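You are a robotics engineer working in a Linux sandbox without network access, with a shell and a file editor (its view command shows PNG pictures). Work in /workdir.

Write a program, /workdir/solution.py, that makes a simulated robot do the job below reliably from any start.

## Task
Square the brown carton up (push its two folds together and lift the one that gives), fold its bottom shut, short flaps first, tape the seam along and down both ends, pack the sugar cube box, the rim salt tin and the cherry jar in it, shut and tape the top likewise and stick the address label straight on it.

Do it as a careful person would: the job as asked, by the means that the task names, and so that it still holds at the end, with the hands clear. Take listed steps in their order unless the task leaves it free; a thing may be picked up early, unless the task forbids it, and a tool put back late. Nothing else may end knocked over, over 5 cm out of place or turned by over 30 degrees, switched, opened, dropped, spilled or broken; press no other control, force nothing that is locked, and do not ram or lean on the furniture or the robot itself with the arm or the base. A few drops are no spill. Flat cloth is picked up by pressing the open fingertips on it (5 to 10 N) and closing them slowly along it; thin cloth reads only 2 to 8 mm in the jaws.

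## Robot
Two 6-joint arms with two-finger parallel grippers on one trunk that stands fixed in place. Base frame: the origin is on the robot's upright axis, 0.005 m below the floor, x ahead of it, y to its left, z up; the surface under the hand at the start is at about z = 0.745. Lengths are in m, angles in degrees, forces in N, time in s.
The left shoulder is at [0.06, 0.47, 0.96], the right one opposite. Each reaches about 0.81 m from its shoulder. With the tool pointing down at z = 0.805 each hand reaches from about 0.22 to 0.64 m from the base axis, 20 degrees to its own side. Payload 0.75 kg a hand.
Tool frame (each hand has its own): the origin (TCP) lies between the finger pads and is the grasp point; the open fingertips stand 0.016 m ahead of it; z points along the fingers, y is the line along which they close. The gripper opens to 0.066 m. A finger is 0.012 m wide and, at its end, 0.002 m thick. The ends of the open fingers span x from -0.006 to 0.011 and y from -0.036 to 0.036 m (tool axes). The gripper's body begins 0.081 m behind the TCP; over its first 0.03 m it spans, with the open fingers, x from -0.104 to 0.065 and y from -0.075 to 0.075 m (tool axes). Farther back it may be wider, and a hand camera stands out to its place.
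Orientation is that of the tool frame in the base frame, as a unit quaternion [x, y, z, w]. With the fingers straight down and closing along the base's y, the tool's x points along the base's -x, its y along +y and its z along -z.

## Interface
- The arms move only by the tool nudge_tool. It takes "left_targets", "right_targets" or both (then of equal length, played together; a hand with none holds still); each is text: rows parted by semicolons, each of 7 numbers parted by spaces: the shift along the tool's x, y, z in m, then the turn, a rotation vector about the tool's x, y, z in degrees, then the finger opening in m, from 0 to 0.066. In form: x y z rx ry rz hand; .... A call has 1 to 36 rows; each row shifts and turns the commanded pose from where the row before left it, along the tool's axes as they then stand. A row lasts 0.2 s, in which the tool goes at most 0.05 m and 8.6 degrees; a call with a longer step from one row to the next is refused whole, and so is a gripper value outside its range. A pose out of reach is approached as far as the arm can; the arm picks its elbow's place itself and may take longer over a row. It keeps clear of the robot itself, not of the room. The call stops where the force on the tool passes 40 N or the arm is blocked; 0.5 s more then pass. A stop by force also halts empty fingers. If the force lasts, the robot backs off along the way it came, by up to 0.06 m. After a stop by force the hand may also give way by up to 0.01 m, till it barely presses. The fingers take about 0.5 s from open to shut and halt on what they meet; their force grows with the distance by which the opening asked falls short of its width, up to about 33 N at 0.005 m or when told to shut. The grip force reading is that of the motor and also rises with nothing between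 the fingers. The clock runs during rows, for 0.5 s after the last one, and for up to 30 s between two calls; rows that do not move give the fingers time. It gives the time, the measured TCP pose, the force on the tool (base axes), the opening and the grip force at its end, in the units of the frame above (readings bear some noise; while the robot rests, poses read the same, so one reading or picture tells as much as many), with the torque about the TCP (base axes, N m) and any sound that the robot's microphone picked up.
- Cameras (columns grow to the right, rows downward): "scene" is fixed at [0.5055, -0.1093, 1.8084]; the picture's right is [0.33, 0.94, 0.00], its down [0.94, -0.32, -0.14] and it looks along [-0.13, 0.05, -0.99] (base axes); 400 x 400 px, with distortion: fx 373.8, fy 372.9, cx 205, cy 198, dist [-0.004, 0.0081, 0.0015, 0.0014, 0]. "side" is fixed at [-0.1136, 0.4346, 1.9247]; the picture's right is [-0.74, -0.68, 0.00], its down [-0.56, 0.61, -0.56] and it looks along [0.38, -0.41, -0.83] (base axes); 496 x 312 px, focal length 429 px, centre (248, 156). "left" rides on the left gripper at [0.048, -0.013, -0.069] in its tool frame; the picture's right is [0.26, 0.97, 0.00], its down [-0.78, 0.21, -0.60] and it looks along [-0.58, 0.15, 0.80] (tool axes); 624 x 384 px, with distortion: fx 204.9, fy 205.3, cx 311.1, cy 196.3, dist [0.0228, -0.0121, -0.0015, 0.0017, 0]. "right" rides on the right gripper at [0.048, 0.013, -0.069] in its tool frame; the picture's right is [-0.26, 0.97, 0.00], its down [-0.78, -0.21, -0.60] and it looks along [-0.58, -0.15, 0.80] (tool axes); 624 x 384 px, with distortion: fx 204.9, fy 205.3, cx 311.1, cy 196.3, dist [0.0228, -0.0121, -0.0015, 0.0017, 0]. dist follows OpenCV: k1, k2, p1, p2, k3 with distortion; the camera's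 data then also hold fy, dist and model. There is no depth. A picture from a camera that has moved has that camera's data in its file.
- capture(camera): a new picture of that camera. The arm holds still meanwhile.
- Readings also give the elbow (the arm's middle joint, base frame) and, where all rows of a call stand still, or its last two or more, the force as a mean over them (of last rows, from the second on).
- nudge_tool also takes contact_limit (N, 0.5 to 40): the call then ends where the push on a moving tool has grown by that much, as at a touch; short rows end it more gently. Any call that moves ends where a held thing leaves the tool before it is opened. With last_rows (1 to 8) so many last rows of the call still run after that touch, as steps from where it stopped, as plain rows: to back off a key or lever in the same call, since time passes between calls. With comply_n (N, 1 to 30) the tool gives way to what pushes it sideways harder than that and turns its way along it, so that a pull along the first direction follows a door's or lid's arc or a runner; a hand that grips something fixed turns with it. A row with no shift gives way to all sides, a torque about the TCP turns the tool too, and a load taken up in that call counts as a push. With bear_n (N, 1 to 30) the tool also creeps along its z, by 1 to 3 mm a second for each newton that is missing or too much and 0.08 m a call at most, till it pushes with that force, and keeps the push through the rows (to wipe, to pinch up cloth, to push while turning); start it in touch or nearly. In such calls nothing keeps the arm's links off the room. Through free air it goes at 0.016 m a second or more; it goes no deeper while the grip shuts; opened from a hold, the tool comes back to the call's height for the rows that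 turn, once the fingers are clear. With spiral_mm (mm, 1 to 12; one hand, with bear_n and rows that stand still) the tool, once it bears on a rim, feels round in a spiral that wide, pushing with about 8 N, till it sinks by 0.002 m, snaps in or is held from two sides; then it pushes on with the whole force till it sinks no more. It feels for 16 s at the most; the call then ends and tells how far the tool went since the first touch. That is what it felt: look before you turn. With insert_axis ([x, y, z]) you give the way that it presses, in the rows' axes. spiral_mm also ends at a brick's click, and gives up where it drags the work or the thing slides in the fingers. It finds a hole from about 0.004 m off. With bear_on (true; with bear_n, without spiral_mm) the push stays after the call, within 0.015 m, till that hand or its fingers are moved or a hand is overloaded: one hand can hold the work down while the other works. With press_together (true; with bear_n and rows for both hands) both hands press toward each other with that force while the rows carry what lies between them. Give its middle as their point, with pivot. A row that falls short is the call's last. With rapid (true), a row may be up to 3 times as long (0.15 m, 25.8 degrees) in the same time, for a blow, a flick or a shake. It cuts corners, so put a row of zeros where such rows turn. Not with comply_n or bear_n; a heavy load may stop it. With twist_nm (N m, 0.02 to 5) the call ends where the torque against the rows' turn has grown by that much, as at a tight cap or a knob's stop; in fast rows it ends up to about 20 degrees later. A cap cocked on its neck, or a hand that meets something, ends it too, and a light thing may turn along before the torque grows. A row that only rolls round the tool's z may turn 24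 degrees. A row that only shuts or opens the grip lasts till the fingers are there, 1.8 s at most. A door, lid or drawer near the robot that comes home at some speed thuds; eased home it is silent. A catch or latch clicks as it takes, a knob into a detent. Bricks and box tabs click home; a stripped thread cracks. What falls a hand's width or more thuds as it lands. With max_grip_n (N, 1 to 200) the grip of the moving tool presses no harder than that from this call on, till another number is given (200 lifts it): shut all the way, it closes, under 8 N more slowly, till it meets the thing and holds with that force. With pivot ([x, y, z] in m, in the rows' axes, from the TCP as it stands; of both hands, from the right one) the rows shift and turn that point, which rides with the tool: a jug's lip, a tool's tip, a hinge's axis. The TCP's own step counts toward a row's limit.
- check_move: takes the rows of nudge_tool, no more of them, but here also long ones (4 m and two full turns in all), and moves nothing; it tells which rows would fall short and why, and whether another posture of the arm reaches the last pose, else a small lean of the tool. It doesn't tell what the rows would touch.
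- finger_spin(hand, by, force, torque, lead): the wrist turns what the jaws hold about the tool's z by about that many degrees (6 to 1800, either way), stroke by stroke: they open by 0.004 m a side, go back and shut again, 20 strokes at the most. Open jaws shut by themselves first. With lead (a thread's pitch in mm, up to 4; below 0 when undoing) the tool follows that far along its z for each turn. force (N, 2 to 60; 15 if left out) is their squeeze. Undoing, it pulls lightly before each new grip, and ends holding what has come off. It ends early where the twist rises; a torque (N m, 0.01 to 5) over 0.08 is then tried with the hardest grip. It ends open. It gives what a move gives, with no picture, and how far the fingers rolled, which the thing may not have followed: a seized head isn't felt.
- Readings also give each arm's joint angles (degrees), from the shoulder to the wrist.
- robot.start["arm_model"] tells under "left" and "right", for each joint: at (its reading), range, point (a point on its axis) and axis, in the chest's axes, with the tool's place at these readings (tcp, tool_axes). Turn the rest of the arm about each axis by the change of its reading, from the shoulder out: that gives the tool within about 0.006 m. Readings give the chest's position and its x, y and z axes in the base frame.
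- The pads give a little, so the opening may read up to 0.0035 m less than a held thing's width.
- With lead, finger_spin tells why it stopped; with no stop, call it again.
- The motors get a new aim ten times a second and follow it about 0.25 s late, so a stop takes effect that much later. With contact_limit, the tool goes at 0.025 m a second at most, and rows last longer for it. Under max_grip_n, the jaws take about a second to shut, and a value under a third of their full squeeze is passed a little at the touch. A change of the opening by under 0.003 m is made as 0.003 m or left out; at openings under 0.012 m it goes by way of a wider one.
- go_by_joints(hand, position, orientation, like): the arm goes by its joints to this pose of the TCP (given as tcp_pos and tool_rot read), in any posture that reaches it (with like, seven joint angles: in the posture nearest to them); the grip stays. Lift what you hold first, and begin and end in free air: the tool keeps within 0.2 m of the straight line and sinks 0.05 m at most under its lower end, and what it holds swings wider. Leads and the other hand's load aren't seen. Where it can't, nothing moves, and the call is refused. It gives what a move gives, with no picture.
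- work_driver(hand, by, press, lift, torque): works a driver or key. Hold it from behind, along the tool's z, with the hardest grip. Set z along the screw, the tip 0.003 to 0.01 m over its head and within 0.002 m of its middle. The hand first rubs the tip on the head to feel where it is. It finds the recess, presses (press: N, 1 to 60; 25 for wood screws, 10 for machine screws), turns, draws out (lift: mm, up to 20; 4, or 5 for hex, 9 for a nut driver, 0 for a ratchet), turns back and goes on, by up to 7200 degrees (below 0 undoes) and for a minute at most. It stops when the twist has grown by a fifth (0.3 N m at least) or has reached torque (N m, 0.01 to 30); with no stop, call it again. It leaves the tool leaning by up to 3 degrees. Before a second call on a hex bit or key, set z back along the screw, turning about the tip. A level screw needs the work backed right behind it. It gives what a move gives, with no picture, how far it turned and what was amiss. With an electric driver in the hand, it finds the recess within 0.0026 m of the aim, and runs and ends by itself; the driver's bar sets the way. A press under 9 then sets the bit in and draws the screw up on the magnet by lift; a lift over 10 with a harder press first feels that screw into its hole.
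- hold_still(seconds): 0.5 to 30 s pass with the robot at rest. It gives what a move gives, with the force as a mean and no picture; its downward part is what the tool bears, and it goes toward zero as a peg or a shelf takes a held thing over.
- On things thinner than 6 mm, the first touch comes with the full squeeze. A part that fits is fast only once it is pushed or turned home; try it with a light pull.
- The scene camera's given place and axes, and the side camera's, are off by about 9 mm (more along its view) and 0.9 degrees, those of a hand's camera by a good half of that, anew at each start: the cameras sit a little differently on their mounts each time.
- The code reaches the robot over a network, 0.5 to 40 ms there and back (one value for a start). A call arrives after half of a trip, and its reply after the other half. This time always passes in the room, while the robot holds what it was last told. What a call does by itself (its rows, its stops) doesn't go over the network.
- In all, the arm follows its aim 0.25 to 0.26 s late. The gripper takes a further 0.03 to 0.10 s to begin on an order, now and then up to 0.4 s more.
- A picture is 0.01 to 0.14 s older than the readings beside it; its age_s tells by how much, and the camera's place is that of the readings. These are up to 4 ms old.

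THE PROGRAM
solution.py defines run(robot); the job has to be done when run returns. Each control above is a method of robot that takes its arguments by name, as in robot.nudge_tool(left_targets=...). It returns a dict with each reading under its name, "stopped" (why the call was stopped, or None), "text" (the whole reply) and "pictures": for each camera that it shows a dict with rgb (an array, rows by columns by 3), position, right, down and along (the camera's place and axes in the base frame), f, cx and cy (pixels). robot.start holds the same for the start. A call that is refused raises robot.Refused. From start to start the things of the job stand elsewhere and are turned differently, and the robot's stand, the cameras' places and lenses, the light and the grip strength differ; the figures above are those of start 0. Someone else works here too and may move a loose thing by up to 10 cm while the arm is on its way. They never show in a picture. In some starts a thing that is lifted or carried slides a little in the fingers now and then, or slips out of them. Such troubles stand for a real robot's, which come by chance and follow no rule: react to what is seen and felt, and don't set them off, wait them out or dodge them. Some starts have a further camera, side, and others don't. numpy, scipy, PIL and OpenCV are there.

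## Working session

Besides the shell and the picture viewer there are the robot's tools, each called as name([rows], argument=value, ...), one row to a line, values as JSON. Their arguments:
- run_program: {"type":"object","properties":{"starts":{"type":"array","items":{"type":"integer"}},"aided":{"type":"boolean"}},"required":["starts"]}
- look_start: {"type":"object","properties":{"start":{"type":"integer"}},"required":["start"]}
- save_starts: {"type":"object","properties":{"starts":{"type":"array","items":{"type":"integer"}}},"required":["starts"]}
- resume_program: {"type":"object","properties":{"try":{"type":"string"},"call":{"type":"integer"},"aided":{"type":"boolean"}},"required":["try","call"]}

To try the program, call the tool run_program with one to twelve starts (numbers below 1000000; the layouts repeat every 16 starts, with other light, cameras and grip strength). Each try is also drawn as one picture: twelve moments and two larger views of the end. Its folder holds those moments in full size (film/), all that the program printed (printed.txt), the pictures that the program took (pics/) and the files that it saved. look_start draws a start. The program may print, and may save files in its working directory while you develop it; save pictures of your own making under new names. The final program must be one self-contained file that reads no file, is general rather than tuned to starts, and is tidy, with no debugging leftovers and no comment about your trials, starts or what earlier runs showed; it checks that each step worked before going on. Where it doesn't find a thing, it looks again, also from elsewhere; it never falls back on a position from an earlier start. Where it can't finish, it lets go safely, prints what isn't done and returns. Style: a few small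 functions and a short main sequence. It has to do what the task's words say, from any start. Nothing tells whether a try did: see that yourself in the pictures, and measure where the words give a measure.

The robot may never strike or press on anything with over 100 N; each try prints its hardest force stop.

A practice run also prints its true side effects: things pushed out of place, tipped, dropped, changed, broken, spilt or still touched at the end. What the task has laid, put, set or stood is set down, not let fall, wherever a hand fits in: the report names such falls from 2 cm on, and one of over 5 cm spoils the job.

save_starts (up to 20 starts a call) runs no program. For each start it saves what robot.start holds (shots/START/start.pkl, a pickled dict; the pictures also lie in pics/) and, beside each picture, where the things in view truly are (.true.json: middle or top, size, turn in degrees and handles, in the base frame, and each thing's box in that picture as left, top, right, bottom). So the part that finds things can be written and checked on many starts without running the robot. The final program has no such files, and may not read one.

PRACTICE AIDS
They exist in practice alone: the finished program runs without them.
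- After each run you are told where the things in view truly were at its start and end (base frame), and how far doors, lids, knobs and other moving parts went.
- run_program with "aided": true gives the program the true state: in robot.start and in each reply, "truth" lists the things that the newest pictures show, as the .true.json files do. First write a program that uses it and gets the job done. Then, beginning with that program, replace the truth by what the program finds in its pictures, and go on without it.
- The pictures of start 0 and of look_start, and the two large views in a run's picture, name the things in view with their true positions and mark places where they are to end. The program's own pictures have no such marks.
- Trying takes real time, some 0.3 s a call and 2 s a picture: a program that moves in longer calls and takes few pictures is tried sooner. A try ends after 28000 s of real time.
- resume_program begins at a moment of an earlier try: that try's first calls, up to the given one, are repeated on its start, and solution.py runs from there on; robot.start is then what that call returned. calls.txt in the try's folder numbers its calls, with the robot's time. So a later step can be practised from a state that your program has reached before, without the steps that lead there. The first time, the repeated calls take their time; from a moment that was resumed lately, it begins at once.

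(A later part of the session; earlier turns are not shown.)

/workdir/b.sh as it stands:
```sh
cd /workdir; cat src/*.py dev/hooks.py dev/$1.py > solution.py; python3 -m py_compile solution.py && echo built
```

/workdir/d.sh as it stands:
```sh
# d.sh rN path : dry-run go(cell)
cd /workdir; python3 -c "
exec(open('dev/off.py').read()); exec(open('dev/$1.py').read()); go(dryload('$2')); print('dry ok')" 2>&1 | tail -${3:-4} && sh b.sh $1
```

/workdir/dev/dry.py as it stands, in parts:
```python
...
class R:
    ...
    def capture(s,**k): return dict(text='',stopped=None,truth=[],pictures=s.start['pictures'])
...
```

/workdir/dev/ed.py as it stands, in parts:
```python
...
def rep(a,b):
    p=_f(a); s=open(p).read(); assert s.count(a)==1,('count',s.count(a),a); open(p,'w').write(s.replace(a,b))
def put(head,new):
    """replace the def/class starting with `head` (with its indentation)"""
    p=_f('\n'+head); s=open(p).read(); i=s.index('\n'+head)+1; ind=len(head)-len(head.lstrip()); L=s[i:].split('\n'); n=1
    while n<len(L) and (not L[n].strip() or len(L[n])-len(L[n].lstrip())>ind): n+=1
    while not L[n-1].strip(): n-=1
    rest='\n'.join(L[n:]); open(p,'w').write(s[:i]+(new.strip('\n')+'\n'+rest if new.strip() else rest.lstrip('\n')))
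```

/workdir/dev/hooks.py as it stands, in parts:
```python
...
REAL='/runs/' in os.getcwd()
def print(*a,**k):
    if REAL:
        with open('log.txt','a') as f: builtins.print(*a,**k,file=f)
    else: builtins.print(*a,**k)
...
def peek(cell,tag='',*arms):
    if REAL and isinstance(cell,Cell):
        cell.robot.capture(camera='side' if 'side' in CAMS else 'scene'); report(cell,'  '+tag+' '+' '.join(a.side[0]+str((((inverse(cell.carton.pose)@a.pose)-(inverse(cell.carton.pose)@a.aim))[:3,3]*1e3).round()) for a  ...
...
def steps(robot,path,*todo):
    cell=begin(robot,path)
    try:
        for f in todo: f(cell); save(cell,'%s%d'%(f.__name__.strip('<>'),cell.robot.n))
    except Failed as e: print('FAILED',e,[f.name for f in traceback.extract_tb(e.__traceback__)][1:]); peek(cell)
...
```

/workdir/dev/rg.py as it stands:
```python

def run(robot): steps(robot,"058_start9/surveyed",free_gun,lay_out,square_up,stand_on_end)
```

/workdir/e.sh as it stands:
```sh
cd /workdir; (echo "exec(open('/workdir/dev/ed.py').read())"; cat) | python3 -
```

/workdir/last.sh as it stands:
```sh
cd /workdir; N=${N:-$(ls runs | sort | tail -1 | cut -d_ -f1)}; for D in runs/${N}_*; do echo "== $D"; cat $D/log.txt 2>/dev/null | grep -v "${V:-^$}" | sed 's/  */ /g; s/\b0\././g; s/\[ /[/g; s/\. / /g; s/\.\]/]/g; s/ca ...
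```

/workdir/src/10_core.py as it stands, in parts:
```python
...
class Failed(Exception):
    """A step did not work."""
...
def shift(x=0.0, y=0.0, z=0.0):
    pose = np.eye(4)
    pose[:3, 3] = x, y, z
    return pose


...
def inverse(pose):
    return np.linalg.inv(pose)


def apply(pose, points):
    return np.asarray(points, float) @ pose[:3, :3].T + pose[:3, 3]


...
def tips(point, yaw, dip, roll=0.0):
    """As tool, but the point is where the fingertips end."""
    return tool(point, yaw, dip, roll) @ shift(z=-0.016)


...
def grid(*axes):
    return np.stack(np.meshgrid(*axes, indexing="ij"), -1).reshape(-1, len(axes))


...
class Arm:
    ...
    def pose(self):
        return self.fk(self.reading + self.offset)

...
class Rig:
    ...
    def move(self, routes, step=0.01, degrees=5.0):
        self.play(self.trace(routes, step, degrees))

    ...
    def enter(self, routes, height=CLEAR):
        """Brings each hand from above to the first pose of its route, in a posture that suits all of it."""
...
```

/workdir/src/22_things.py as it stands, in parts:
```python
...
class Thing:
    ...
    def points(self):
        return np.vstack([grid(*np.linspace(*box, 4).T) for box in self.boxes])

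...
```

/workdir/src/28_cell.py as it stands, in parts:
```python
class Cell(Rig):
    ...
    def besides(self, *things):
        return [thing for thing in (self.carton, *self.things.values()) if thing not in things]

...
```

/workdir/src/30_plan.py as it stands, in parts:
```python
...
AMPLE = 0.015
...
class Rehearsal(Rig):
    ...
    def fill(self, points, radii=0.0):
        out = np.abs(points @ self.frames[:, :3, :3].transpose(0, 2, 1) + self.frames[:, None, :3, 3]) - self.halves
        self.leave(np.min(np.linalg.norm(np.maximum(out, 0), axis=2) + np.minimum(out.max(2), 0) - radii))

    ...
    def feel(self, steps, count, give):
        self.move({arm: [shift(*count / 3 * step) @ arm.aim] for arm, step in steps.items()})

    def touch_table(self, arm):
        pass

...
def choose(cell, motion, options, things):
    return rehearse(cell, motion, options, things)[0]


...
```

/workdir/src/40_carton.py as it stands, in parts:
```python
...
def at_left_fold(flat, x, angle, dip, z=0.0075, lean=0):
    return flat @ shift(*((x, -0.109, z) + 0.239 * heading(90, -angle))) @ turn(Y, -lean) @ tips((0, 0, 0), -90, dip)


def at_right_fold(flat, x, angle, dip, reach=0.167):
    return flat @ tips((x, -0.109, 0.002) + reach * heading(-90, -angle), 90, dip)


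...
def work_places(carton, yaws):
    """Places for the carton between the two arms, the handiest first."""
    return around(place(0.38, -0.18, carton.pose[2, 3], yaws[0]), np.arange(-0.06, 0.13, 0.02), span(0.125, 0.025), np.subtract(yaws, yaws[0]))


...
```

```bash
cd /workdir && sh last.sh
```

```text
== runs/063_start9
 touch l 2.4 touch r -.3touch l[122.3 2.3] lag4.0 f[-5 12 12] r[-302.3 2.3] lag2.8 f[-12  12] th 2.0 back 13
up l[123.7 4.8] lag2.7 f[11 -20 -8] r[-296.5 9.2] lag-1.0 f[12 -2 -11] th 2.0 back 13
met l[124.4 4.2] lag2.0 f[11 -18 -8] r[-279.6 9.8] lag1.7 f[12 -4 -6] th 2.0 back 13
a6 s1 l[125 3.7] lag1.5 f[10 -19 -8] r[-276.8 21.1] lag0.8 f[- 1 -8] th 2.0 back 13
a7 s3 l[125 3.7] lag1.5 f[10 -18 -7] r[-275.2 24.9] lag1.4 f[2 -1 -9] th 2.0 back 13
a8 s6 l[125 3.7] lag1.5 f[10 -18 -6] r[-270.1 25.3] lag-.2 f[11 -1 -10] th 2.0 back 13
a9 s9 l[125 3.7] lag1.5 f[10 -18 -7] r[-265.9 27.4] lag-1.0 f[11 -1 -11] th 2.0 back 13
a10 s12 l[125 3.7] lag1.5 f[11 -18 -8] r[-261.9 28.5] lag-1.5 f[8 -1 -9] th 2.0 back 13
a12 s12 l[125 3.7] lag1.5 f[10 -19 -8] r[-262.4 35.1] lag-.1 f[ 1 -10] th 2.0 back 13
a20 s8 l[125 3.7] lag1.5 f[10 -18 -8] r[-260.1 58.4] lag-.2 f[-1 1 -10] th 2.0 back 13
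a30 s6 l[125 3.7] lag1.5 f[9 -18 -8] r[-250.5 84.6] lag0.3 f[ 2 -9] th 2.0 back 13
a45 s6 l[125 3.7] lag1.5 f[10 -18 -7] r[-224.8 118.5] lag0.3 f[1 - -9] th 2.0 back 13
off l[125 3.7] lag1.5 f[9 -18 -7] r[-296.5 117.4] lag2.0 f[-13 5 1] th 2.0 back 13
SAVED go150 @ 150 t 197 real 57
```

```bash
cd /workdir && ls old/src; grep -n -A32 "^def open_\|^def lift_fold\|^def square" old/src/*.py | cut -d- -f3- | head -70; grep -l "th " runs/0[0-3]*/printed.txt runs/0[0-3]*/log.txt 2>/dev/null | head -20
```

```text
10_core.py
20_view.py
22_things.py
25_eyes.py
runs/018_start4/printed.txt
runs/019_start4/printed.txt
runs/020_start4/printed.txt
runs/029_start4/printed.txt
runs/022_start4/log.txt
runs/023_start4/log.txt
runs/024_start4/log.txt
runs/027_start4/log.txt
runs/028_start4/log.txt
runs/030_start4/log.txt
runs/031_start4/log.txt
runs/032_start4/log.txt
runs/033_start4/log.txt
runs/034_start4/log.txt
runs/035_start4/log.txt
runs/036_start4/log.txt
runs/037_start4/log.txt
```

```bash
cd /workdir && for n in 027 028 029 030 031 032 033 034 035 036 037; do echo "== $n"; cat runs/${n}_start4/log.txt runs/${n}_start4/printed.txt 2>/dev/null | sed 's/  */ /g' | head -4 | cut -c1-170; done; grep -ln "at_right_fold\|def right_at\|fold" old/dev/*.py dev/e*.py | tr '\n' ' '
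```

```text
== 027
#4 l at [ 0.369 -0.099 0.857] err [3.9 3.3 1.9] dq [ 0.5 -0.3 0.3 0.2 -0.2 -0.1] F [-11. 24. 10.] w 0.0603
#4 r at [ 0.368 -0.378 0.854] err [ 1.7 -5. 1.4] dq [-0.9 -0.4 -0.1 -0.3 -0.1 -0.1] F [ 10. -14. -13.] w 0.0599
 K [ 0.368 -0.235 0.831] yaw -90.2 tilt 90.0 th 86.5 res 0.8 BB=0 FB=0 LB=0 RB=0 BT=0 FT=0 LT=0 RT=0
#6 l at [ 0.373 -0.097 0.958] err [ 4.8 3.5 -7.2] dq [ 0.6 0.5 0. 0.8 0.1 -0.2] F [-8. 15. -1.] w 0.0599
== 028
REFUSED go_by_joints it found no way there; nothing moved
#6 l at [ 0.369 -0.099 0.858] err [4.3 3.2 2.2] dq [ 0.5 -0.3 0.3 -0. -0.2 0.3] F [-10. 24. 10.] w 0.0603
#6 r at [ 0.367 -0.377 0.854] err [ 1.2 -4.6 1.1] dq [-0.9 -0.3 0.1 -0.1 -0.1 -0.1] F [ 9. -16. -12.] w 0.0599
 K [ 0.368 -0.235 0.831] yaw -90.4 tilt 90.0 th 86.5 res 0.6 BB=0 FB=0 LB=0 RB=0 BT=0 FT=0 LT=0 RT=0
== 029
#8 l at [ 0.294 -0.025 1.309] err [-1.7 -0.3 1.5] dq [-0.2 0.1 -0.2 -0.1 -0.2 0.3] F [-5. 11. -1.] w 0.0000
#8 r at [ 0.343 -0.272 1.086] err [ 0.9 -1.5 2.2] dq [-0.2 -0.2 -0.2 -0.1 0. -0.3] F [-10. -6. -9.] w 0.0396
Traceback (most recent call last):
== 030
#8 l at [ 0.294 -0.025 1.309] err [-1.7 -0.3 1.5] dq [-0.2 0.1 -0.2 -0.1 -0.2 0.3] F [-4. 11. -1.] w 0.0000
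#8 r at [ 0.343 -0.272 1.087] err [ 0.3 -1.3 2.7] dq [-0.1 -0.2 -0.3 -0.1 0.2 -0.4] F [-10. -5. -9.] w 0.0396
 K [ 0.379 -0.192 0.884] yaw -21.4 tilt 0.0 th 88.0 res 0.7 BB=0 FB=0 LB=0 RB=0 BT=0 FT=0 LT=0 RT=0
#16 l at [ 0.287 -0.158 1.01 ] err [-6.7 -2.8 5.8] dq [-0.6 -0.4 -0.1 -0.2 -0.2 0.3] F [-6. 24. -2.] w 0.0000
== 031
#8 l at [ 0.294 -0.025 1.309] err [-1.7 -0.3 1.5] dq [-0.2 0.1 -0.2 -0.1 -0.2 0.3] F [-4. 11. -1.] w 0.0000
#8 r at [ 0.344 -0.273 1.085] err [ 1.2 -2.2 1.6] dq [-0.2 -0.1 -0.2 -0.3 0.1 -0.1] F [-8. -6. -9.] w 0.0396
 K [ 0.381 -0.192 0.884] yaw -21.1 tilt 0.0 th 86.5 res 0.7 BB=0 FB=0 LB=0 RB=0 BT=0 FT=0 LT=0 RT=0
Traceback (most recent call last):
== 032
#8 l at [ 0.294 -0.025 1.309] err [-1.7 -0.3 1.5] dq [-0.2 0.1 -0.2 -0.1 -0.2 0.3] F [-3. 12. -1.] w 0.0000
#8 r at [ 0.343 -0.272 1.085] err [ 0.2 -1.3 1.5] dq [-0.1 -0.1 -0.2 -0.1 0.2 -0.3] F [-9. -5. -9.] w 0.0396
 K [ 0.379 -0.192 0.884] yaw -21.2 tilt 0.0 th 87.8 res 0.7 BB=0 FB=0 LB=0 RB=0 BT=0 FT=0 LT=0 RT=0
#16 l at [ 0.307 -0.168 0.986] err [-6.3 -4. 10.8] dq [-0.6 -0.6 -0.4 0.1 -0.2 -0.2] F [-6. 19. 3.] w 0.0000
== 033
#4 r at [ 0.563 -0.229 0.95 ] err [13.9 -0. 38.1] dq [-0.6 -2.6 -2. 0.4 -0.6 -1.2] F [20. 6. 33.] w 0.0659
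 K [ 0.468 -0.218 0.891] yaw -22.5 tilt 4.1 th 87.7 res 0.5 BB=0 FB=0 LB=31 RB=100 BT=6 FT=-4 RT=0
#7 r at [ 0.573 -0.232 0.952] err [ 8.9 2.7 40.4] dq [-0.2 -3.2 -1.4 0.5 -0.4 -0.6] F [-18. -5. 17.] w 0.0407
 K [ 0.467 -0.217 0.89 ] yaw -22.4 tilt 3.4 th 87.7 res 0.6 BB=0 FB=0 LB=31 RB=100 BT=6 FT=-4 RT=0
== 034
#8 l at [0.3 0.1 1.15] err [0.2 0.3 0.4] dq [ 0.1 -0. 0. -0.3 -0. 0.3] F [ 1. 1. -2.] w 0.0659
#8 r at [ 0.337 -0.262 1.087] err [-1.6 1.4 3. ] dq [ 0.4 -0.1 -0.4 -0. 0.4 0.5] F [-8. -6. -9.] w 0.0396
 K [ 0.374 -0.187 0.884] yaw -25.4 tilt 0.1 th 87.5 res 0.7 BB=0 FB=0 LB=70 RB=69 FT=0 LT=0 RT=0
SAVED short at call 10
== 035
REFUSED go_by_joints it found no way there; nothing moved
#16 r at [ 0.356 -0.247 0.968] err [ 0. 0.4 -1. ] dq [ 0.1 0.2 -0.1 -0.1 -0. 0.1] F [1. 2. 8.] w 0.0655
 K [ 0.373 -0.187 0.884] yaw -25.2 tilt 0.0 th 87.5 res 0.6 BB=0 FB=0 LB=70 RB=71 FT=0 LT=0 RT=0
#19 r at [ 0.357 -0.247 0.954] err [0.7 0.3 0.6] dq [ 0.1 0.1 -0.2 -0.2 -0.2 0.2] F [2. 2. 9.] w 0.0651
== 036
 K [ 0.365 -0.191 0.884] yaw -25.2 tilt 0.0 th 88.2 res 0.3 BB=66 FB=1 LB=87 RB=89 BT=0 FT=5 LT=0
#185 r at [ 0.407 -0.255 0.967] err [ 8.4 -18.1 9.2] dq [-2.1 -1.4 0.1 -1.7 0.6 -1.1] F [-14. -27. 11.] w 0.0285
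 K [ 0.399 -0.159 0.884] yaw -8.4 tilt 0.0 th 88.4 res 0.6 BB=66 FB=17 LB=87 RB=89 BT=4 FT=0 LT=0
#189 l at [ 0.232 -0.09 0.961] err [ 0.3 -2.4 -0.6] dq [ 0.1 0.3 -0.7 -0.2 0.3 0.3] F [ 0. -15. -4.] w 0.0211
== 037
 K [ 0.365 -0.191 0.884] yaw -25.2 tilt 0.0 th 88.2 res 0.3 BB=66 FB=1 LB=87 RB=89 BT=0 FT=5 LT=0
#185 r at [ 0.267 -0.215 1.012] err [ 1. -1. -2.7] dq [-0.2 0.4 -0. -0.3 0.2 0. ] F [ -8. -12. -3.] w 0.0296
 K [ 0.369 -0.189 0.884] yaw -24.7 tilt 0.0 th 88.3 res 0.7 BB=66 FB=30 LB=87 RB=89 BT=1 FT=1 LT=0
#188 r at [ 0.279 -0.188 0.981] err [1.8 2.9 3.6] dq [ 0.2 -0.1 -0.3 0.1 -0.6 0.2] F [ 3. 1. 14.] w 0.0296
```

```bash
cd /workdir && for n in 018 019 020 022 023 024; do echo "== $n"; cat runs/${n}_start4/log.txt runs/${n}_start4/printed.txt 2>/dev/null | sed 's/  */ /g; s/dq \[[^]]*\]//; s/BB=.*//; s/ w 0.*//' | head -9 | cut -c1-130; done; sed -n '/^def run/,$p' runs/024_start4/solution.py | head -24
```

```text
== 018
 K [ 0.375 -0.203 0.792] yaw -88.1 tilt 90.0 th 32.2 res 0.6 
[0.122 0.117 0.004]
#5 l at [ 0.371 -0.067 0.821] err [ 0.6 -1. 2.4]  F [-8. 10. 7.]
#5 r at [ 0.38 -0.339 0.875] err [ 0.2 -0.3 0.2]  F [-10. 3. 4.]
 K [ 0.375 -0.203 0.791] yaw -88.1 tilt 90.1 th 31.9 res 0.6 
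SAVED sq at call 6
#7 l at [ 0.37 -0.066 0.903] err [-0.5 1. -1.1]  F [ 9. -12. -9.]
#7 r at [ 0.381 -0.339 0.962] err [ 1.6 -0.9 2.5]  F [ 0. 0. -8.]
 K [ 0.375 -0.203 0.791] yaw -88.1 tilt 90.1 th 31.9 res 0.6 
== 019
#6 l at [ 0.37 -0. 0.762] err [ 2.4 -0.5 3.3]  F [-7. 13. 6.]
#6 r at [ 0.389 -0.382 0.819] err [ 2.5 -5.1 0.9]  F [-1. -4. -9.]
 K [ 0.406 -0.212 0.779] yaw -87.3 tilt 89.8 th 2.0 res 0.6 
#8 l at [ 0.37 -0. 0.761] err [ 2.4 -0.5 2.4]  F [-8. 14. 5.]
#8 r at [ 0.386 -0.332 0.876] err [ 1.2 -1. 1.3]  F [-0. -1. -8.]
 K [ 0.405 -0.202 0.82 ] yaw -87.4 tilt 90.0 th 2.0 res 0.6 
#11 l at [ 0.37 -0. 0.761] err [ 2.4 -0.5 2.4]  F [-7. 13. 6.]
#11 r at [ 0.386 -0.354 0.87 ] err [ 0.3 0.1 -1. ]  F [-11. 3. 4.]
 K [ 0.405 -0.211 0.801] yaw -87.5 tilt 90.0 th 2.0 res 0.6 
== 020
#5 l at [ 0.378 -0.001 0.762] err [ 0.4 -1.6 3.1]  F [-9. 16. 6.]
#5 r at [ 0.394 -0.391 0.766] err [ 1.7 -5.5 -0.6]  F [-11. -10. 6.]
 K [ 0.405 -0.216 0.749] yaw -87.9 tilt 90.0 th 2.0 res 0.4 
#7 l at [0.379 0.001 0.761] err [1. 0.1 1.9]  F [-11. 18. 9.]
#7 r at [ 0.396 -0.388 0.773] err [ 4.4 -12.4 0.4]  F [ 5. -15. -9.]
 K [ 0.405 -0.213 0.752] yaw -87.7 tilt 90.0 th 2.0 res 0.4 
#9 l at [0.379 0.001 0.761] err [0.8 0.4 1.9]  F [-10. 20. 8.]
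#9 r at [ 0.395 -0.386 0.797] err [ 3.6 -11.3 1.3]  F [ -2. -13. -10.]
 K [ 0.405 -0.212 0.764] yaw -87.7 tilt 90.0 th 2.0 res 0.6 
== 022
#5 l at [ 0.38 -0.006 0.763] err [ 4.1 -1.9 4.4]  F [-4. 10. 8.]
#5 r at [ 0.395 -0.431 0.761] err [ 3.8 -10.8 2.4]  F [ 11. -16. -6.]
 K [ 0.406 -0.214 0.749] yaw -88.7 tilt 90.0 th 2.0 res 0.6 
 s [np.float64(0.011), np.float64(0.006)]
#7 l at [ 0.38 -0.006 0.763] err [ 4.1 -1.9 4.4]  F [-5. 10. 8.]
#7 r at [ 0.393 -0.43 0.776] err [ 2.6 -11. 0.3]  F [ 10. -14. -10.]
 K [ 0.406 -0.213 0.755] yaw -88.6 tilt 90.0 th 6.4 res 0.6 
 s [np.float64(0.008), np.float64(0.136)]
#9 l at [ 0.381 -0.006 0.763] err [ 4.7 -1.1 4.3]  F [-4. 11. 8.]
== 023
#1 l at [ 0.339 -0.175 0.94 ] err [0.5 0.8 1.7]  F [-8. 18. 2.]
#1 r at [ 0.345 -0.389 0.918] err [-0.9 0. -1.4]  F [-6. 3. 2.]
 K [ 0.364 -0.279 0.923] yaw -88.6 tilt 89.5 th 130.9 res 0.6 
#3 l at [ 0.341 -0.1 0.814] err [4.9 1.6 3.6]  F [-6. 16. 6.]
#3 r at [ 0.345 -0.318 0.916] err [ 1. -1.8 -0.7]  F [ 4. -8. 7.]
 K [ 0.364 -0.222 0.874] yaw -88.1 tilt 89.9 th 135.0 res 0.6 
 #5 nudge_tool stopped in row 5 (left hand): the force on the tool passed its limit at 40 N (the readings are from after the stop)
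#7 l at [ 0.353 -0.092 0.792] err [-0.4 0.4 -0.8]  F [ 1. -1. -2.]
#7 r at [ 0.351 -0.32 0.915] err [-0.2 0.1 0.2]  F [-2. 0. -1.]
== 024
#2 l at [ 0.367 -0.101 0.842] err [ 2. 1.8 -0.5]  F [-10. 19. 5.]
#2 r at [ 0.367 -0.376 0.841] err [ 1. -3.9 -0.5]  F [ 12. -11. -8.]
 K [ 0.366 -0.237 0.831] yaw -89.8 tilt 90.0 th 85.7 res 0.7 
#4 l at [ 0.369 -0.098 0.932] err [ 3.8 4.3 -4.6]  F [ 11. -10. -9.]
#4 r at [ 0.368 -0.376 0.937] err [ 1.7 -2.9 1.7]  F [ -3. -3. -10.]
 K [ 0.365 -0.233 0.859] yaw -89.9 tilt 89.2 th 88.1 res 0.6 
#6 l at [ 0.392 -0.06 0.928] err [ 4.3 4.7 -3.8]  F [ 11. -8. -10.]
#6 r at [ 0.39 -0.339 0.931] err [ 2.1 -3.6 -0.9]  F [10. -9. -7.]
 K [ 0.375 -0.197 0.884] yaw -91.7 tilt 60.0 th 90.0 res 0.6 
def run(robot):
    rig=Rig(Spy(robot)); L,R=rig.left,rig.right
    K=load(rig,'023_start4/lying')['K']; L.grip=R.grip=.06
    def where():
        show(rig,L,R); return carton_true(rig,('side',))
    hl=lambda K,lean,d:K@press(np.array([-.124,.0,0]),X,-Z,lean,d)
    hr=lambda K,lean,d:K@press(np.array([.124,.0,0]),-X,Z,lean,d)
    rig.move({L:[hl(K,35,-.03)],R:[hr(K,35,-.03)]})
    D=.005
    rig.move({L:[hl(K,35,D)],R:[hr(K,35,D)]},step=.008); where()
    K1=shift(z=.1)@K; K2=place(.385,-.20,.742+.19,-90); K3=place(.385,-.20,.742+.17,-50); K4=shift(z=-.027)@K3
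    keys=[(K,35,35),(K1,10,10),(K2,0,0),(K3,15,-20),(K4,15,-20)]
    for (a,l0,r0),(b,l1,r1) in zip(keys,keys[1:]):
        S=np.linspace(0,1,10)[1:]
        rig.move({L:[hl(between(a,b,s),l0+s*(l1-l0),D) for s in S],R:[hr(between(a,b,s),r0+s*(r1-r0),D) for s in S]},step=.015,degrees=5.5); where()
    for d in (0,-.005,-.04):
        rig.move({L:[hl(K4,15,d)],R:[hr(K4,-20,d)]},step=.005); K=where()
    rig.move({L:[shift(z=.22)@L.aim],R:[shift(z=.22)@R.aim]})
    save(rig,'up',K=K); print(np.degrees([L.q,R.q]))
    g=lambda K,z:K@tool([0,-.087,z],0,90)
    rig.swing({R:R.ik(g(K,.2))}); rig.move({R:[g(K,.115)]}); rig.jaws({R:0}); where()
    K5=place(.385,-.2,K[2,3],-12)
    rig.move({R:[g(between(K,K5,s),.115) for s in S]},step=.008); where()
    rig.jaws({R:.04}); rig.move({R:[g(K5,.2)]}); K=where(); save(rig,'placed',K=K)
```

```bash
cd /workdir && for n in 020 021 022; do echo "== $n"; sed -n '/^def run/,$p' runs/${n}_start4/solution.py | head -14 | cut -c1-220; done;  for n in 021 022; do cat runs/${n}_start4/log.txt runs/${n}_start4/printed.txt 2>/dev/null | sed 's/  */ /g; s/dq \[[^]]*\]//; s/BB=.*//; s/ w 0.*//' | grep -v "^ s " | sed -n '1,15p' | cut -c1-130; done
```

```text
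== 020
def run(robot):
    rig=Rig(Spy(robot)); L,R=rig.left,rig.right
    L.offset,R.offset=np.radians(OFF[4]); rig.resync(L); rig.resync(R)
    C=place(.401,-.137,.742,2); L.grip=.012
    l=lambda y,z,d=80: C@tips([-.02,y,z],-78,d,-90)
    def r(a,d,push=.012,down=0):
        # fingers straddle fold D: front tip on the back wall, rear finger at the fold or on the right wall
        c,s=np.cos(np.radians(a)),np.sin(np.radians(a)); cd,sd=np.cos(np.radians(d)),np.sin(np.radians(d))
        D=np.array([-.02,-.12-.17*c-.004*s+push,.008+.17*s-down])
        ahead=.066/sd if d>a else .066*(sd+cd*c/s)
        return C@tips(D+ahead*Y,90,d,90)@shift(0,-.033,0)
    rig.swing({L:L.ik(l(.135,.12)),R:R.ik(shift(z=.12)@r(2,78,-.012))})
    rig.move({L:[l(.137,.02),l(.135,0.001)],R:[r(2,78,-.012,-.02),r(2,78,-.012,-.001)]})
    for a,d,p in ((2,78,.01),(4,78,.02),(12,78,.018),(30,75,.012),(50,70,.01)):
== 021
def run(robot):
    rig=Rig(Spy(robot)); L,R=rig.left,rig.right
    L.offset,R.offset=np.radians(OFF[4]); rig.resync(L); rig.resync(R)
    C=place(.401,-.137,.742,2)
    def theta():
        T={t['name']:t for t in rig.robot.capture(camera='side')['truth']}; t=T['brown carton back wall']; return round(180-t['now'],1),round(t['pivot'][2]-.742,3)
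    for lr,ld,lw in ((-90,80,.0),(0,80,.03)):
        l=lambda y,z: C@tips([-.02,y,z],-84,ld,lr)
        L.grip=lw; rig.swing({L:L.ik(l(.14,.12))}); rig.move({L:[l(.14,.02),l(.14,0),l(.13,0)]})
        for roll,d,z,w in ((0,55,0,.05),(0,55,.006,.05),(0,45,0,.05),(0,68,0,.05),(0,80,0,.05),(0,92,0,.05),(90,92,0,0),(90,75,0,0),(90,60,0,0),(90,50,.008,0)):
            r=lambda y,h: C@tips([-.02,y,h],90,d,roll)
            R.grip=w
            if R.aim[2,3]>.9: rig.swing({R:R.ik(r(-.315,.15))})
            rig.move({R:[r(-.315,.03),r(-.315,z)]}); h=(inverse(C)@R.pose@shift(.0025,0,.016))[2,3]
== 022
def run(robot):
    rig=Rig(Spy(robot)); L,R=rig.left,rig.right
    L.offset,R.offset=np.radians(OFF[4]); rig.resync(L); rig.resync(R)
    C=place(.401,-.137,.742,2); L.grip=.03; R.grip=.05
    l=lambda y,z,d=80: C@tips([-.02,y,z],-90,d)
    r=lambda y,z,d=45: C@tips([-.02,y,z],90,d)
    def where():
        show(rig,L,R); K=carton_true(rig,('side',)); t=np.radians(rig.theta)
        print('      s',[round(apply(inverse(K)@a.pose,[.0025,0,.016])[1]/np.sin(t)+.085,3) for a in (L,R)])
    rig.swing({L:L.ik(l(.135,.12)),R:R.ik(r(-.315,.2,70))})
    rig.move({L:[l(.135,.02),l(.133,0)],R:[r(-.31,.02,55),r(-.31,0.002,55)]})
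    def arc(a,rad=.172,d=55): return r(-.109-rad*np.cos(np.radians(a)),.002+rad*np.sin(np.radians(a)),d)
    for a,rad in ((0,.167),(6,.166),(12,.166),(20,.166),(35,.168),(50,.169)):
        rig.move({R:[arc(a,rad)]},step=.008); where()
L -90 80 R 0 55 0 h 0.0035 y -0.2794 F 10.4 (2.0, 0.027)
L -90 80 R 0 55 0.006 h 0.0057 y -0.2810 F 9.6 (2.0, 0.029)
L -90 80 R 0 45 0 h 0.0048 y -0.2807 F 7.9 (2.0, 0.03)
L -90 80 R 0 68 0 h 0.0025 y -0.2780 F 10.1 (2.0, 0.03)
L -90 80 R 0 80 0 h 0.0015 y -0.2765 F 12.8 (2.0, 0.029)
L -90 80 R 0 92 0 h 0.0006 y -0.2838 F 8.5 (2.0, 0.03)
L -90 80 R 90 92 0 h 0.0001 y -0.2804 F 10.3 (2.0, 0.03)
L -90 80 R 90 75 0 h 0.0001 y -0.2771 F 9.9 (2.0, 0.029)
L -90 80 R 90 60 0 h 0.0008 y -0.2751 F 9.4 (2.0, 0.028)
L -90 80 R 90 50 0.008 h 0.0070 y -0.2773 F 9.9 (2.0, 0.028)
L 0 80 R 0 55 0 h 0.0037 y -0.2841 F 11.3 (2.0, 0.027)
L 0 80 R 0 55 0.006 h 0.0044 y -0.2846 F 10.0 (2.0, 0.027)
L 0 80 R 0 45 0 h 0.0044 y -0.2821 F 10.1 (2.0, 0.031)
L 0 80 R 0 68 0 h 0.0028 y -0.2818 F 9.6 (2.0, 0.031)
L 0 80 R 0 80 0 h 0.0015 y -0.2828 F 8.3 (2.0, 0.029)
#5 l at [ 0.38 -0.006 0.763] err [ 4.1 -1.9 4.4]  F [-4. 10. 8.]
#5 r at [ 0.395 -0.431 0.761] err [ 3.8 -10.8 2.4]  F [ 11. -16. -6.]
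 K [ 0.406 -0.214 0.749] yaw -88.7 tilt 90.0 th 2.0 res 0.6 
#7 l at [ 0.38 -0.006 0.763] err [ 4.1 -1.9 4.4]  F [-5. 10. 8.]
#7 r at [ 0.393 -0.43 0.776] err [ 2.6 -11. 0.3]  F [ 10. -14. -10.]
 K [ 0.406 -0.213 0.755] yaw -88.6 tilt 90.0 th 6.4 res 0.6 
#9 l at [ 0.381 -0.006 0.763] err [ 4.7 -1.1 4.3]  F [-4. 11. 8.]
#9 r at [ 0.393 -0.427 0.794] err [ 1.9 -11.3 0.8]  F [ 9. -14. -9.]
 K [ 0.406 -0.212 0.764] yaw -88.7 tilt 90.0 th 12.3 res 0.5 
#11 l at [ 0.381 -0.005 0.762] err [ 4.6 -0.4 3.8]  F [-4. 10. 7.]
#11 r at [ 0.392 -0.42 0.817] err [ 1.5 -10.5 1.5]  F [ 10. -14. -7.]
 K [ 0.406 -0.208 0.775] yaw -88.7 tilt 89.9 th 20.4 res 0.6 
#13 l at [ 0.382 -0.004 0.762] err [5.7 0.3 3.8]  F [-2. 9. 7.]
#13 r at [ 0.393 -0.399 0.857] err [ 3. -7.8 2.1]  F [-0. -8. -6.]
 K [ 0.407 -0.198 0.795] yaw -88.7 tilt 89.9 th 35.6 res 0.6 
```

```bash
cd /workdir && cat > dev/r2.py <<'E'
def go(cell):
    L,R=cell.arms; F=cell.carton.pose; x=0
    def th():
        if not REAL: return ''
        cell.robot.capture(camera='right'); T=cell.robot.T; t=T['brown carton back wall']
        return '%d/%.0f(%.0f)'%(180-t['now'],(t['centre'][2]-F[2,3])*1e3,sum(s*(a.aim-a.pose)[:3,3]@F[:3,1]*1e3 for a,s in((L,-1),(R,1))))
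    c=lambda a:(apply(inverse(F)@a.pose,(-.0067,0,.016))[1:]*1e3).round(1)
    r=lambda y,z,d:F@tips((x,y,z),90,d)@shift(.0067)
    cell.move({R:[r(-.31,.03,80)]})
    for ld,lz,rs in ((76,-.002,((55,.009),(45,.01),(70,.006),(85,.003),(96,.003),(80,.009))),(62,0,((55,.009),(96,.003))),(87,-.003,((55,.009),(96,.003))),(50,.001,((55,.009),))):
        cell.move({L:[F@tips((x,.134,.012),-90,ld),F@tips((x,.134,lz),-90,ld)]},step=.004); print('L',ld,c(L))
        for d,z in rs:
            try:
                cell.move({R:[r(-.3,.016,d),r(-.3,z,d),r(-.285,z,d)]},step=.005); h=c(R); o=[]
                cell.move({R:[r(-.268,z,d),r(-.268,z+.014,d)]},step=.004); o.append(th())
                if o[-1].startswith('2/'): cell.move({R:[r(-.258,z+.014,d)]},step=.004); o.append(th())
                cell.move({R:[r(-.268,z+.003,d),r(-.3,z+.003,d)]},step=.005)
            except Failed as e: o.append(str(e)); cell.move({R:[r(-.3,.02,80)]})
            print('   R',d,h,*o)
def run(robot): steps(robot,'063_start9/go150',go)
E
sh d.sh r2 063_start9/go150 20 | grep -v "^   R.*\] *$"
```

```text
L 76 [127.5  -0.4]
L 62 [128.1   3.1]
L 87 [127.3  -2.6]
L 50 [128.9   5.3]
dry ok
built
```

resume_program(try="063_start9", call=150, aided=true)

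```text
start 9: the program ran to its end; ended at 319 s after 71 calls; force stops 0; side effects: gift carton left is still touched; picture: runs/064_start9/film.png
truly, at the start (base frame, m): brown carton middle [0.25, -0.17, 0.741], turned -92.0 degrees; sugar cube box middle [0.351, 0.035, 0.756], turned -36.0 degrees; brown carton inside top [0.201, -0.169, 0.828], turned -92.0 degrees; rim salt tin middle [0.323, 0.247, 0.756], turned 69.0 degrees; cherry jar middle [0.349, 0.159, 0.769], turned 45.0 degrees; address label middle [0.489, 0.055, 0.814], turned -91.0 degrees; label feeder middle [0.515, 0.055, 0.777], turned -91.0 degrees; brown carton left top flap middle [0.346, -0.138, 0.748], turned to 0.0 degrees (shut 90.0, open 0.0); brown carton left wall middle [0.251, -0.135, 0.748], turned to 2.0 degrees (shut 90.0, open 0.0); brown carton front top flap middle [0.349, -0.173, 0.741], turned to 0.0 degrees (shut 90.0, open 0.0); brown carton left bottom flap middle [0.156, -0.133, 0.748], turned to 0.0 degrees (shut 90.0, open 0.0); brown carton back top flap middle [0.344, -0.343, 0.751], turned to 0.0 degrees (shut 90.0, open 0.0); brown carton back wall middle [0.245, -0.34, 0.751], turned to 178.0 degrees (shut 90.0, open 0.0); brown carton front bottom flap middle [0.151, -0.168, 0.741], turned to 0.0 degrees (shut 90.0, open 0.0); brown carton back bottom flap middle [0.147, -0.337, 0.751], turned to 0.0 degrees (shut 90.0, open 0.0)
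truly, at the end (base frame, m): brown carton middle [0.353, -0.173, 0.741], turned -72.0 degrees; sugar cube box middle [0.351, 0.035, 0.756], turned -36.0 degrees; brown carton inside top [0.306, -0.189, 0.828], turned -72.0 degrees; rim salt tin middle [0.323, 0.247, 0.756], turned 69.0 degrees; cherry jar middle [0.349, 0.159, 0.769], turned 45.0 degrees; address label middle [0.489, 0.055, 0.814], turned -91.0 degrees; brown carton left wall middle [0.342, -0.14, 0.748], turned to 2.0 degrees (shut 90.0, open 0.0); brown carton right wall middle [0.416, -0.368, 0.744], turned to 2.0 degrees (shut 90.0, open 0.0); brown carton left bottom flap middle [0.252, -0.169, 0.748], turned to -0.1 degrees (shut 90.0, open 0.0); brown carton left top flap middle [0.432, -0.111, 0.748], turned to 0.0 degrees (shut 90.0, open 0.0); brown carton right bottom flap middle [0.326, -0.398, 0.744], turned to 0.0 degrees (shut 90.0, open 0.0); brown carton back wall middle [0.405, -0.335, 0.751], turned to 178.0 degrees (shut 90.0, open 0.0); brown carton front bottom flap middle [0.259, -0.204, 0.741], turned to 0.3 degrees (shut 90.0, open 0.0); red tape gun middle [0.418, -0.643, 0.768], turned -15.0 degrees; brown carton right top flap middle [0.507, -0.339, 0.744], turned to -0.0 degrees (shut 90.0, open 0.0); brown carton front top flap middle [0.447, -0.143, 0.741], turned to 0.2 degrees (shut 90.0, open 0.0)
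truly, parts that move: brown carton left top flap turns from 90 (shut) to 0 (open) degrees: 0 at the start, 0 to 0 on the way, 0 at the end; brown carton left wall turns from 90 (shut) to 0 (open) degrees: 2 at the start, 2 to 7.7 on the way, 2 at the end; brown carton front top flap turns from 90 (shut) to 0 (open) degrees: 0 at the start, 0 to 0.2 on the way, 0.2 at the end; brown carton left bottom flap turns from 90 (shut) to 0 (open) degrees: 0 at the start, -0.1 to 0 on the way, -0.1 at the end; brown carton back top flap turns from 90 (shut) to 0 (open) degrees: 0 at the start, 0 to 0.1 on the way, 0.1 at the end; brown carton back wall turns from 90 (shut) to 0 (open) degrees: 178 at the start, 172.3 to 178 on the way, 178 at the end; brown carton front bottom flap turns from 90 (shut) to 0 (open) degrees: 0 at the start, 0 to 0.4 on the way, 0.3 at the end; brown carton back bottom flap turns from 90 (shut) to 0 (open) degrees: 0 at the start, 0 to 0.1 on the way, 0.1 at the end
```

```bash
cd /workdir && sh last.sh
```

```text
== runs/064_start9
L 76 [129.2 2 ]
 R 55 [-285 8.4] 2/21(9) 6/25(18)
 R 45 [-286.3 10.8] 2/21(9) 6/25(18)
 R 70 [-283.9 5.4] 2/23(7) 2/24(17)
 R 85 [-283.1 3.6] 2/23(10) 7/30(19)
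 R 96 [-284.5 2 ] 2/23(11) 7/29(20)
 R 80 [-284 7.5] 2/21(8) 6/27(17)
L 62 [125.2 7 ]
 R 55 [-286.8 9 ] 2/20(8) 2/21(18)
 R 96 [-285.5 2.1] 2/20(9) 2/21(20)
L 87 [123.1 6 ]
 R 55 [-286.1 8.7] 2/19(8) 2/21(18)
 R 96 [-285.5 .7] 2/24(12) 2/26(22)
L 50 [126.5 9.1]
 R 55 [-286.9 8.6] 2/20(7) 2/21(17)
SAVED go221 @ 221 t 319 real 234
```

```bash
cd /workdir && sh e.sh <<'E'
rep("((x, -0.109, z) + 0.239","((x, -0.105, z) + 0.239")
rep("tips((x, -0.109, 0.002) + reach","tips((x, -0.105, 0.003) + reach")
put("def meet_folds(",'''
def meet_folds(rig, flat, x, dip, lean, gap):
    """Sets the left fingers down at a gap from the flat carton's left fold, and has the right ones push it there."""
    left, right = rig.arms
    left.grip, right.grip = 0.03 - 0.0008 * lean, 0.05
    stops = [at_left_fold(flat @ shift(y=gap), x, 0, dip, z, lean) for z in (0.03, 0.012, 0)]
    meets = [at_right_fold(flat @ shift(0, y, z), x, 0, 80, 0.186) for y, z in ((-0.016, 0.02), (-0.016, 0.005), (-0.016, 0), (gap, 0))]
    rig.enter({left: stops, right: meets})
    rig.move({left: stops[1:2], right: meets[1:2]}, step=0.007)
    for arm in rig.arms:
        rig.touch_table(arm)
    rig.move({right: meets[2:]}, step=0.007)
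''')
put("def slide_flat(",'''
def slide_flat(rig, flat, end, x, dip, lean, gap):
    """Slides the flat carton over the table, held lightly by its folds."""
    left, right = rig.arms
    rig.fill(apply(flat.pose @ shift(y=gap - AMPLE), flat.points[flat.points[:, 1] > 0]))
    meet_folds(rig, flat.pose, x, dip, lean, gap)
    rig.feel({right: 0.002 * flat.pose[:3, 1]}, 12, 0.004)
    rig.move({left: [at_left_fold(end @ shift(y=-0.01), x, 0, 78, 0)],
              right: [end @ shift(y=-0.01 - gap) @ inverse(flat.pose) @ right.aim]}, step=0.005, degrees=2)
    rig.move({right: [at_right_fold(end, x, 1, 80, 0.204)]}, step=0.006)
''')
put("def lift_fold(",'''
def lift_fold(rig, flat, x, squeeze=0.0):
    """Pushes the flat carton's folds together and lifts the right one as it gives."""
    left, right = rig.arms
    rig.fill(apply(flat, grid((-0.13, 0.13), (-0.2, -0.1, 0, 0.05), (0.01, 0.06))))
    meet_folds(rig, flat, x, 77, 0, 0)
    arc = [at_right_fold(flat, x, angle, dip, reach) for angle, dip, reach in (
        (0, 80, 0.168), (5, 78, 0.158 - squeeze), (11, 72, 0.158 - squeeze), (20, 60, 0.165), (28, 55, 0.167), (39, 55, 0.167), (50, 55, 0.167))]
    spans = []
    for part in (arc[:1], arc[1:5]):
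        rig.move({right: part}, step=0.004)
        spans.append(np.linalg.norm(apply(left.pose - right.pose, (-0.0067, 0, 0.016))))
    peek(rig, "gave %.4f" % (spans[0] - spans[1]), *rig.arms)
    if spans[1] > spans[0] - 0.005:
        rig.move({right: [at_right_fold(flat, x, 2, 60, reach) for reach in (0.167, 0.2)]}, step=0.006)
        raise Failed("the fold did not give")
    rig.move({right: arc[5:]}, step=0.006)
''')
rep("itertools.product([flat.pose], (0, -0.025, 0.025), (80, 70), [0]), cell.besides(flat), 0.007)","itertools.product([flat.pose], (0, -0.025, 0.025)), cell.besides(flat), 0.007)")
rep("itertools.product(work_places(flat, (5, 15, -5)), [0], [80], [0])","itertools.product(work_places(flat, (5, 15, -5)), [0])")
rep("(0, 15, 28), (80, 68, 98)","(0, 15, 28), (78, 98)")
rep("_, x, dip, _ = choose(cell, lift_fold, itertools.product([flat.pose], (0, -0.025, 0.025), (80, 70), [0]), cell.besides(flat))","_, x = choose(cell, lift_fold, itertools.product([flat.pose], (0, -0.025, 0.025)), cell.besides(flat))")
rep("at_left_fold(flat.pose, x, 0, dip)]","at_left_fold(flat.pose, x, 0, 77)]")
rep("lift_fold(cell, flat.pose, x, dip, 0)","lift_fold(cell, flat.pose, x)")
rep("    def touch_table(self, arm):\n        pass","    def touch_table(self, arm):\n        self.move({arm: [shift(z=-0.012) @ arm.aim]})")
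rep("    angles = (6, 12, 24,","    peek(rig, 'moved', left, right)\n    angles = (6, 12, 24,")
E
cat > g.sh <<'E'
# g.sh path 'step,step' [extra code]
cd /workdir; printf '%b\ndef go(c):\n    for f in (%s,): f(c)\ndef run(robot): steps(robot,"%s",%s)\n' "$3" "$2" "$1" "$2" > dev/rg.py; if [ -n "$DRY" ]; then sh d.sh rg $1; else sh b.sh rg; fi
E
DRY=1 sh g.sh 060_start9/free_gun49 'square_up,stand_on_end'
```

```text
lift_fold 0s [(0.380 -0.180 5) 0] ; slide_flat 1s [(0.251 -0.171 -1) (0.380 -0.180 5) 0.035 98 0 0] feeder/r15=10; lift_fold 0s [(0.380 -0.180 5) 0] ; bend_it 1s [(0.380 -0.230 15)] ; roll_over 0s [(0.380 -0.230 -75) (0.400 -0.180 -72) -0.012 0.05 [0 180] 0.02] ; dry ok
built
```

resume_program(try="060_start9", call=49, aided=true)

```text
start 9: the program ran to its end; ended at 193 s after 76 calls; force stops 1, the hardest at 40 N; side effects: gift carton is still touched; gift carton right is still touched; gift carton left is still touched; gift carton back is still touched; picture: runs/065_start9/film.png
truly, at the start (base frame, m): brown carton middle [0.25, -0.17, 0.741], turned -92.0 degrees; sugar cube box middle [0.351, 0.035, 0.756], turned -36.0 degrees; brown carton inside top [0.201, -0.169, 0.828], turned -92.0 degrees; rim salt tin middle [0.323, 0.247, 0.756], turned 69.0 degrees; cherry jar middle [0.349, 0.159, 0.769], turned 45.0 degrees; address label middle [0.489, 0.055, 0.814], turned -91.0 degrees; label feeder middle [0.515, 0.055, 0.777], turned -91.0 degrees; brown carton left top flap middle [0.346, -0.138, 0.748], turned to 0.0 degrees (shut 90.0, open 0.0); brown carton left wall middle [0.251, -0.135, 0.748], turned to 2.0 degrees (shut 90.0, open 0.0); brown carton front top flap middle [0.349, -0.173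, 0.741], turned to 0.0 degrees (shut 90.0, open 0.0); brown carton left bottom flap middle [0.156, -0.133, 0.748], turned to 0.0 degrees (shut 90.0, open 0.0); brown carton back top flap middle [0.344, -0.343, 0.751], turned to 0.0 degrees (shut 90.0, open 0.0); brown carton back wall middle [0.245, -0.34, 0.751], turned to 178.0 degrees (shut 90.0, open 0.0); brown carton front bottom flap middle [0.151, -0.168, 0.741], turned to 0.0 degrees (shut 90.0, open 0.0); brown carton back bottom flap middle [0.147, -0.337, 0.751], turned to 0.0 degrees (shut 90.0, open 0.0)
truly, at the end (base frame, m): brown carton middle [0.374, -0.22, 0.865], turned -76.0 degrees; sugar cube box middle [0.351, 0.035, 0.756], turned -36.0 degrees; brown carton inside top [0.322, -0.216, 0.95], turned -76.0 degrees; rim salt tin middle [0.323, 0.247, 0.756], turned 69.0 degrees; cherry jar middle [0.349, 0.159, 0.769], turned 45.0 degrees; address label middle [0.489, 0.055, 0.814], turned -91.0 degrees; brown carton right wall middle [0.418, -0.398, 0.944], turned to 29.2 degrees (shut 90.0, open 0.0); brown carton back wall middle [0.404, -0.345, 0.979], turned to 150.8 degrees (shut 90.0, open 0.0); brown carton left wall middle [0.361, -0.167, 0.9], turned to 29.2 degrees (shut 90.0, open 0.0); brown carton right bottom flap middle [0.325, -0.421, 0.944], turned to 0.4 degrees (shut 90.0, open 0.0); brown carton right top flap middle [0.51, -0.375, 0.944], turned to -0.0 degrees (shut 90.0, open 0.0); brown carton back bottom flap middle [0.309, -0.369, 0.979], turned to 0.0 degrees (shut 90.0, open 0.0); brown carton left bottom flap middle [0.269, -0.19, 0.9], turned to -0.3 degrees (shut 90.0, open 0.0); brown carton back top flap middle [0.5, -0.321, 0.979], turned to 0.0 degrees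 (shut 90.0, open 0.0); brown carton left top flap middle [0.453, -0.144, 0.9], turned to 0.0 degrees (shut 90.0, open 0.0); brown carton front bottom flap middle [0.278, -0.244, 0.865], turned to 0.7 degrees (shut 90.0, open 0.0)
truly, parts that move: brown carton left top flap turns from 90 (shut) to 0 (open) degrees: 0 at the start, 0 to 0 on the way, 0 at the end; brown carton left wall turns from 90 (shut) to 0 (open) degrees: 2 at the start, 2 to 52.8 on the way, 29.2 at the end; brown carton front top flap turns from 90 (shut) to 0 (open) degrees: 0 at the start, 0 to 0.2 on the way, 0.2 at the end; brown carton left bottom flap turns from 90 (shut) to 0 (open) degrees: 0 at the start, -0.3 to 0 on the way, -0.3 at the end; brown carton back top flap turns from 90 (shut) to 0 (open) degrees: 0 at the start, 0 to 0 on the way, 0 at the end; brown carton back wall turns from 90 (shut) to 0 (open) degrees: 178 at the start, 127.2 to 178 on the way, 150.8 at the end; brown carton front bottom flap turns from 90 (shut) to 0 (open) degrees: 0 at the start, 0 to 0.7 on the way, 0.7 at the end; brown carton back bottom flap turns from 90 (shut) to 0 (open) degrees: 0 at the start, 0 to 0 on the way, 0 at the end
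```

```bash
cd /workdir && sh last.sh
```

```text
== runs/065_start9
#58 LOC (.251 -.171 -1) moved (.000 .000 0) skew 0 hits [159] err [-1 1 1] yaw -.7 th 2 fl 0 ? 0 0 | 0 0 0 0
 plan lift_fold 0s room 14 [(.380 -.180 5) 0]
 plan slide_flat 1s room 11 [(.251 -.171 -1) (.380 -.180 5) .035 98 0 0]
 touch l .9 touch r .1#94 LOC (.373 -.183 6) moved (-.008 -.003 1) skew 0 hits [241] err [-2 - 1] yaw -.1 th 2 fl 0 ? 0 0 | 0 ? 0 0
 plan lift_fold 0s room 15 [(.373 -.183 6) -.025]
 plan bend_it 3s room 14 [(.380 -.205 15)]
 touch l 1.0 touch r -.3#117 gave .0122 l[15 4 7] r[3 -5 1] err [1 12 3] yaw -.1 th 29 fl 0 0 0 0 | 0 ? 0 0
#119 lifted l[15 4 7] r[1 -3 ] err [- 12 1] yaw -.1 th 53 fl 0 0 0 0 | 0 ? 0 0
#121 moved l[ 4 -6] r[ -1 ] err [-11 -4 48] yaw 9.9 th 43 fl 0 0 0 0 | 0 ? 0 0
 #122 nudge_tool stopped in row 17 (left hand): the force on the tool passed its limit at 40 N (the readings are from after the stop); the commanded pose is now the measured one 
FAILED a move was cut short ['square_up', 'bend_square', 'move', 'play', 'play']
#125 err [-2 -37 125] yaw 7.9 th 29 fl 0 0 0 0 | 0 0 0 0
```

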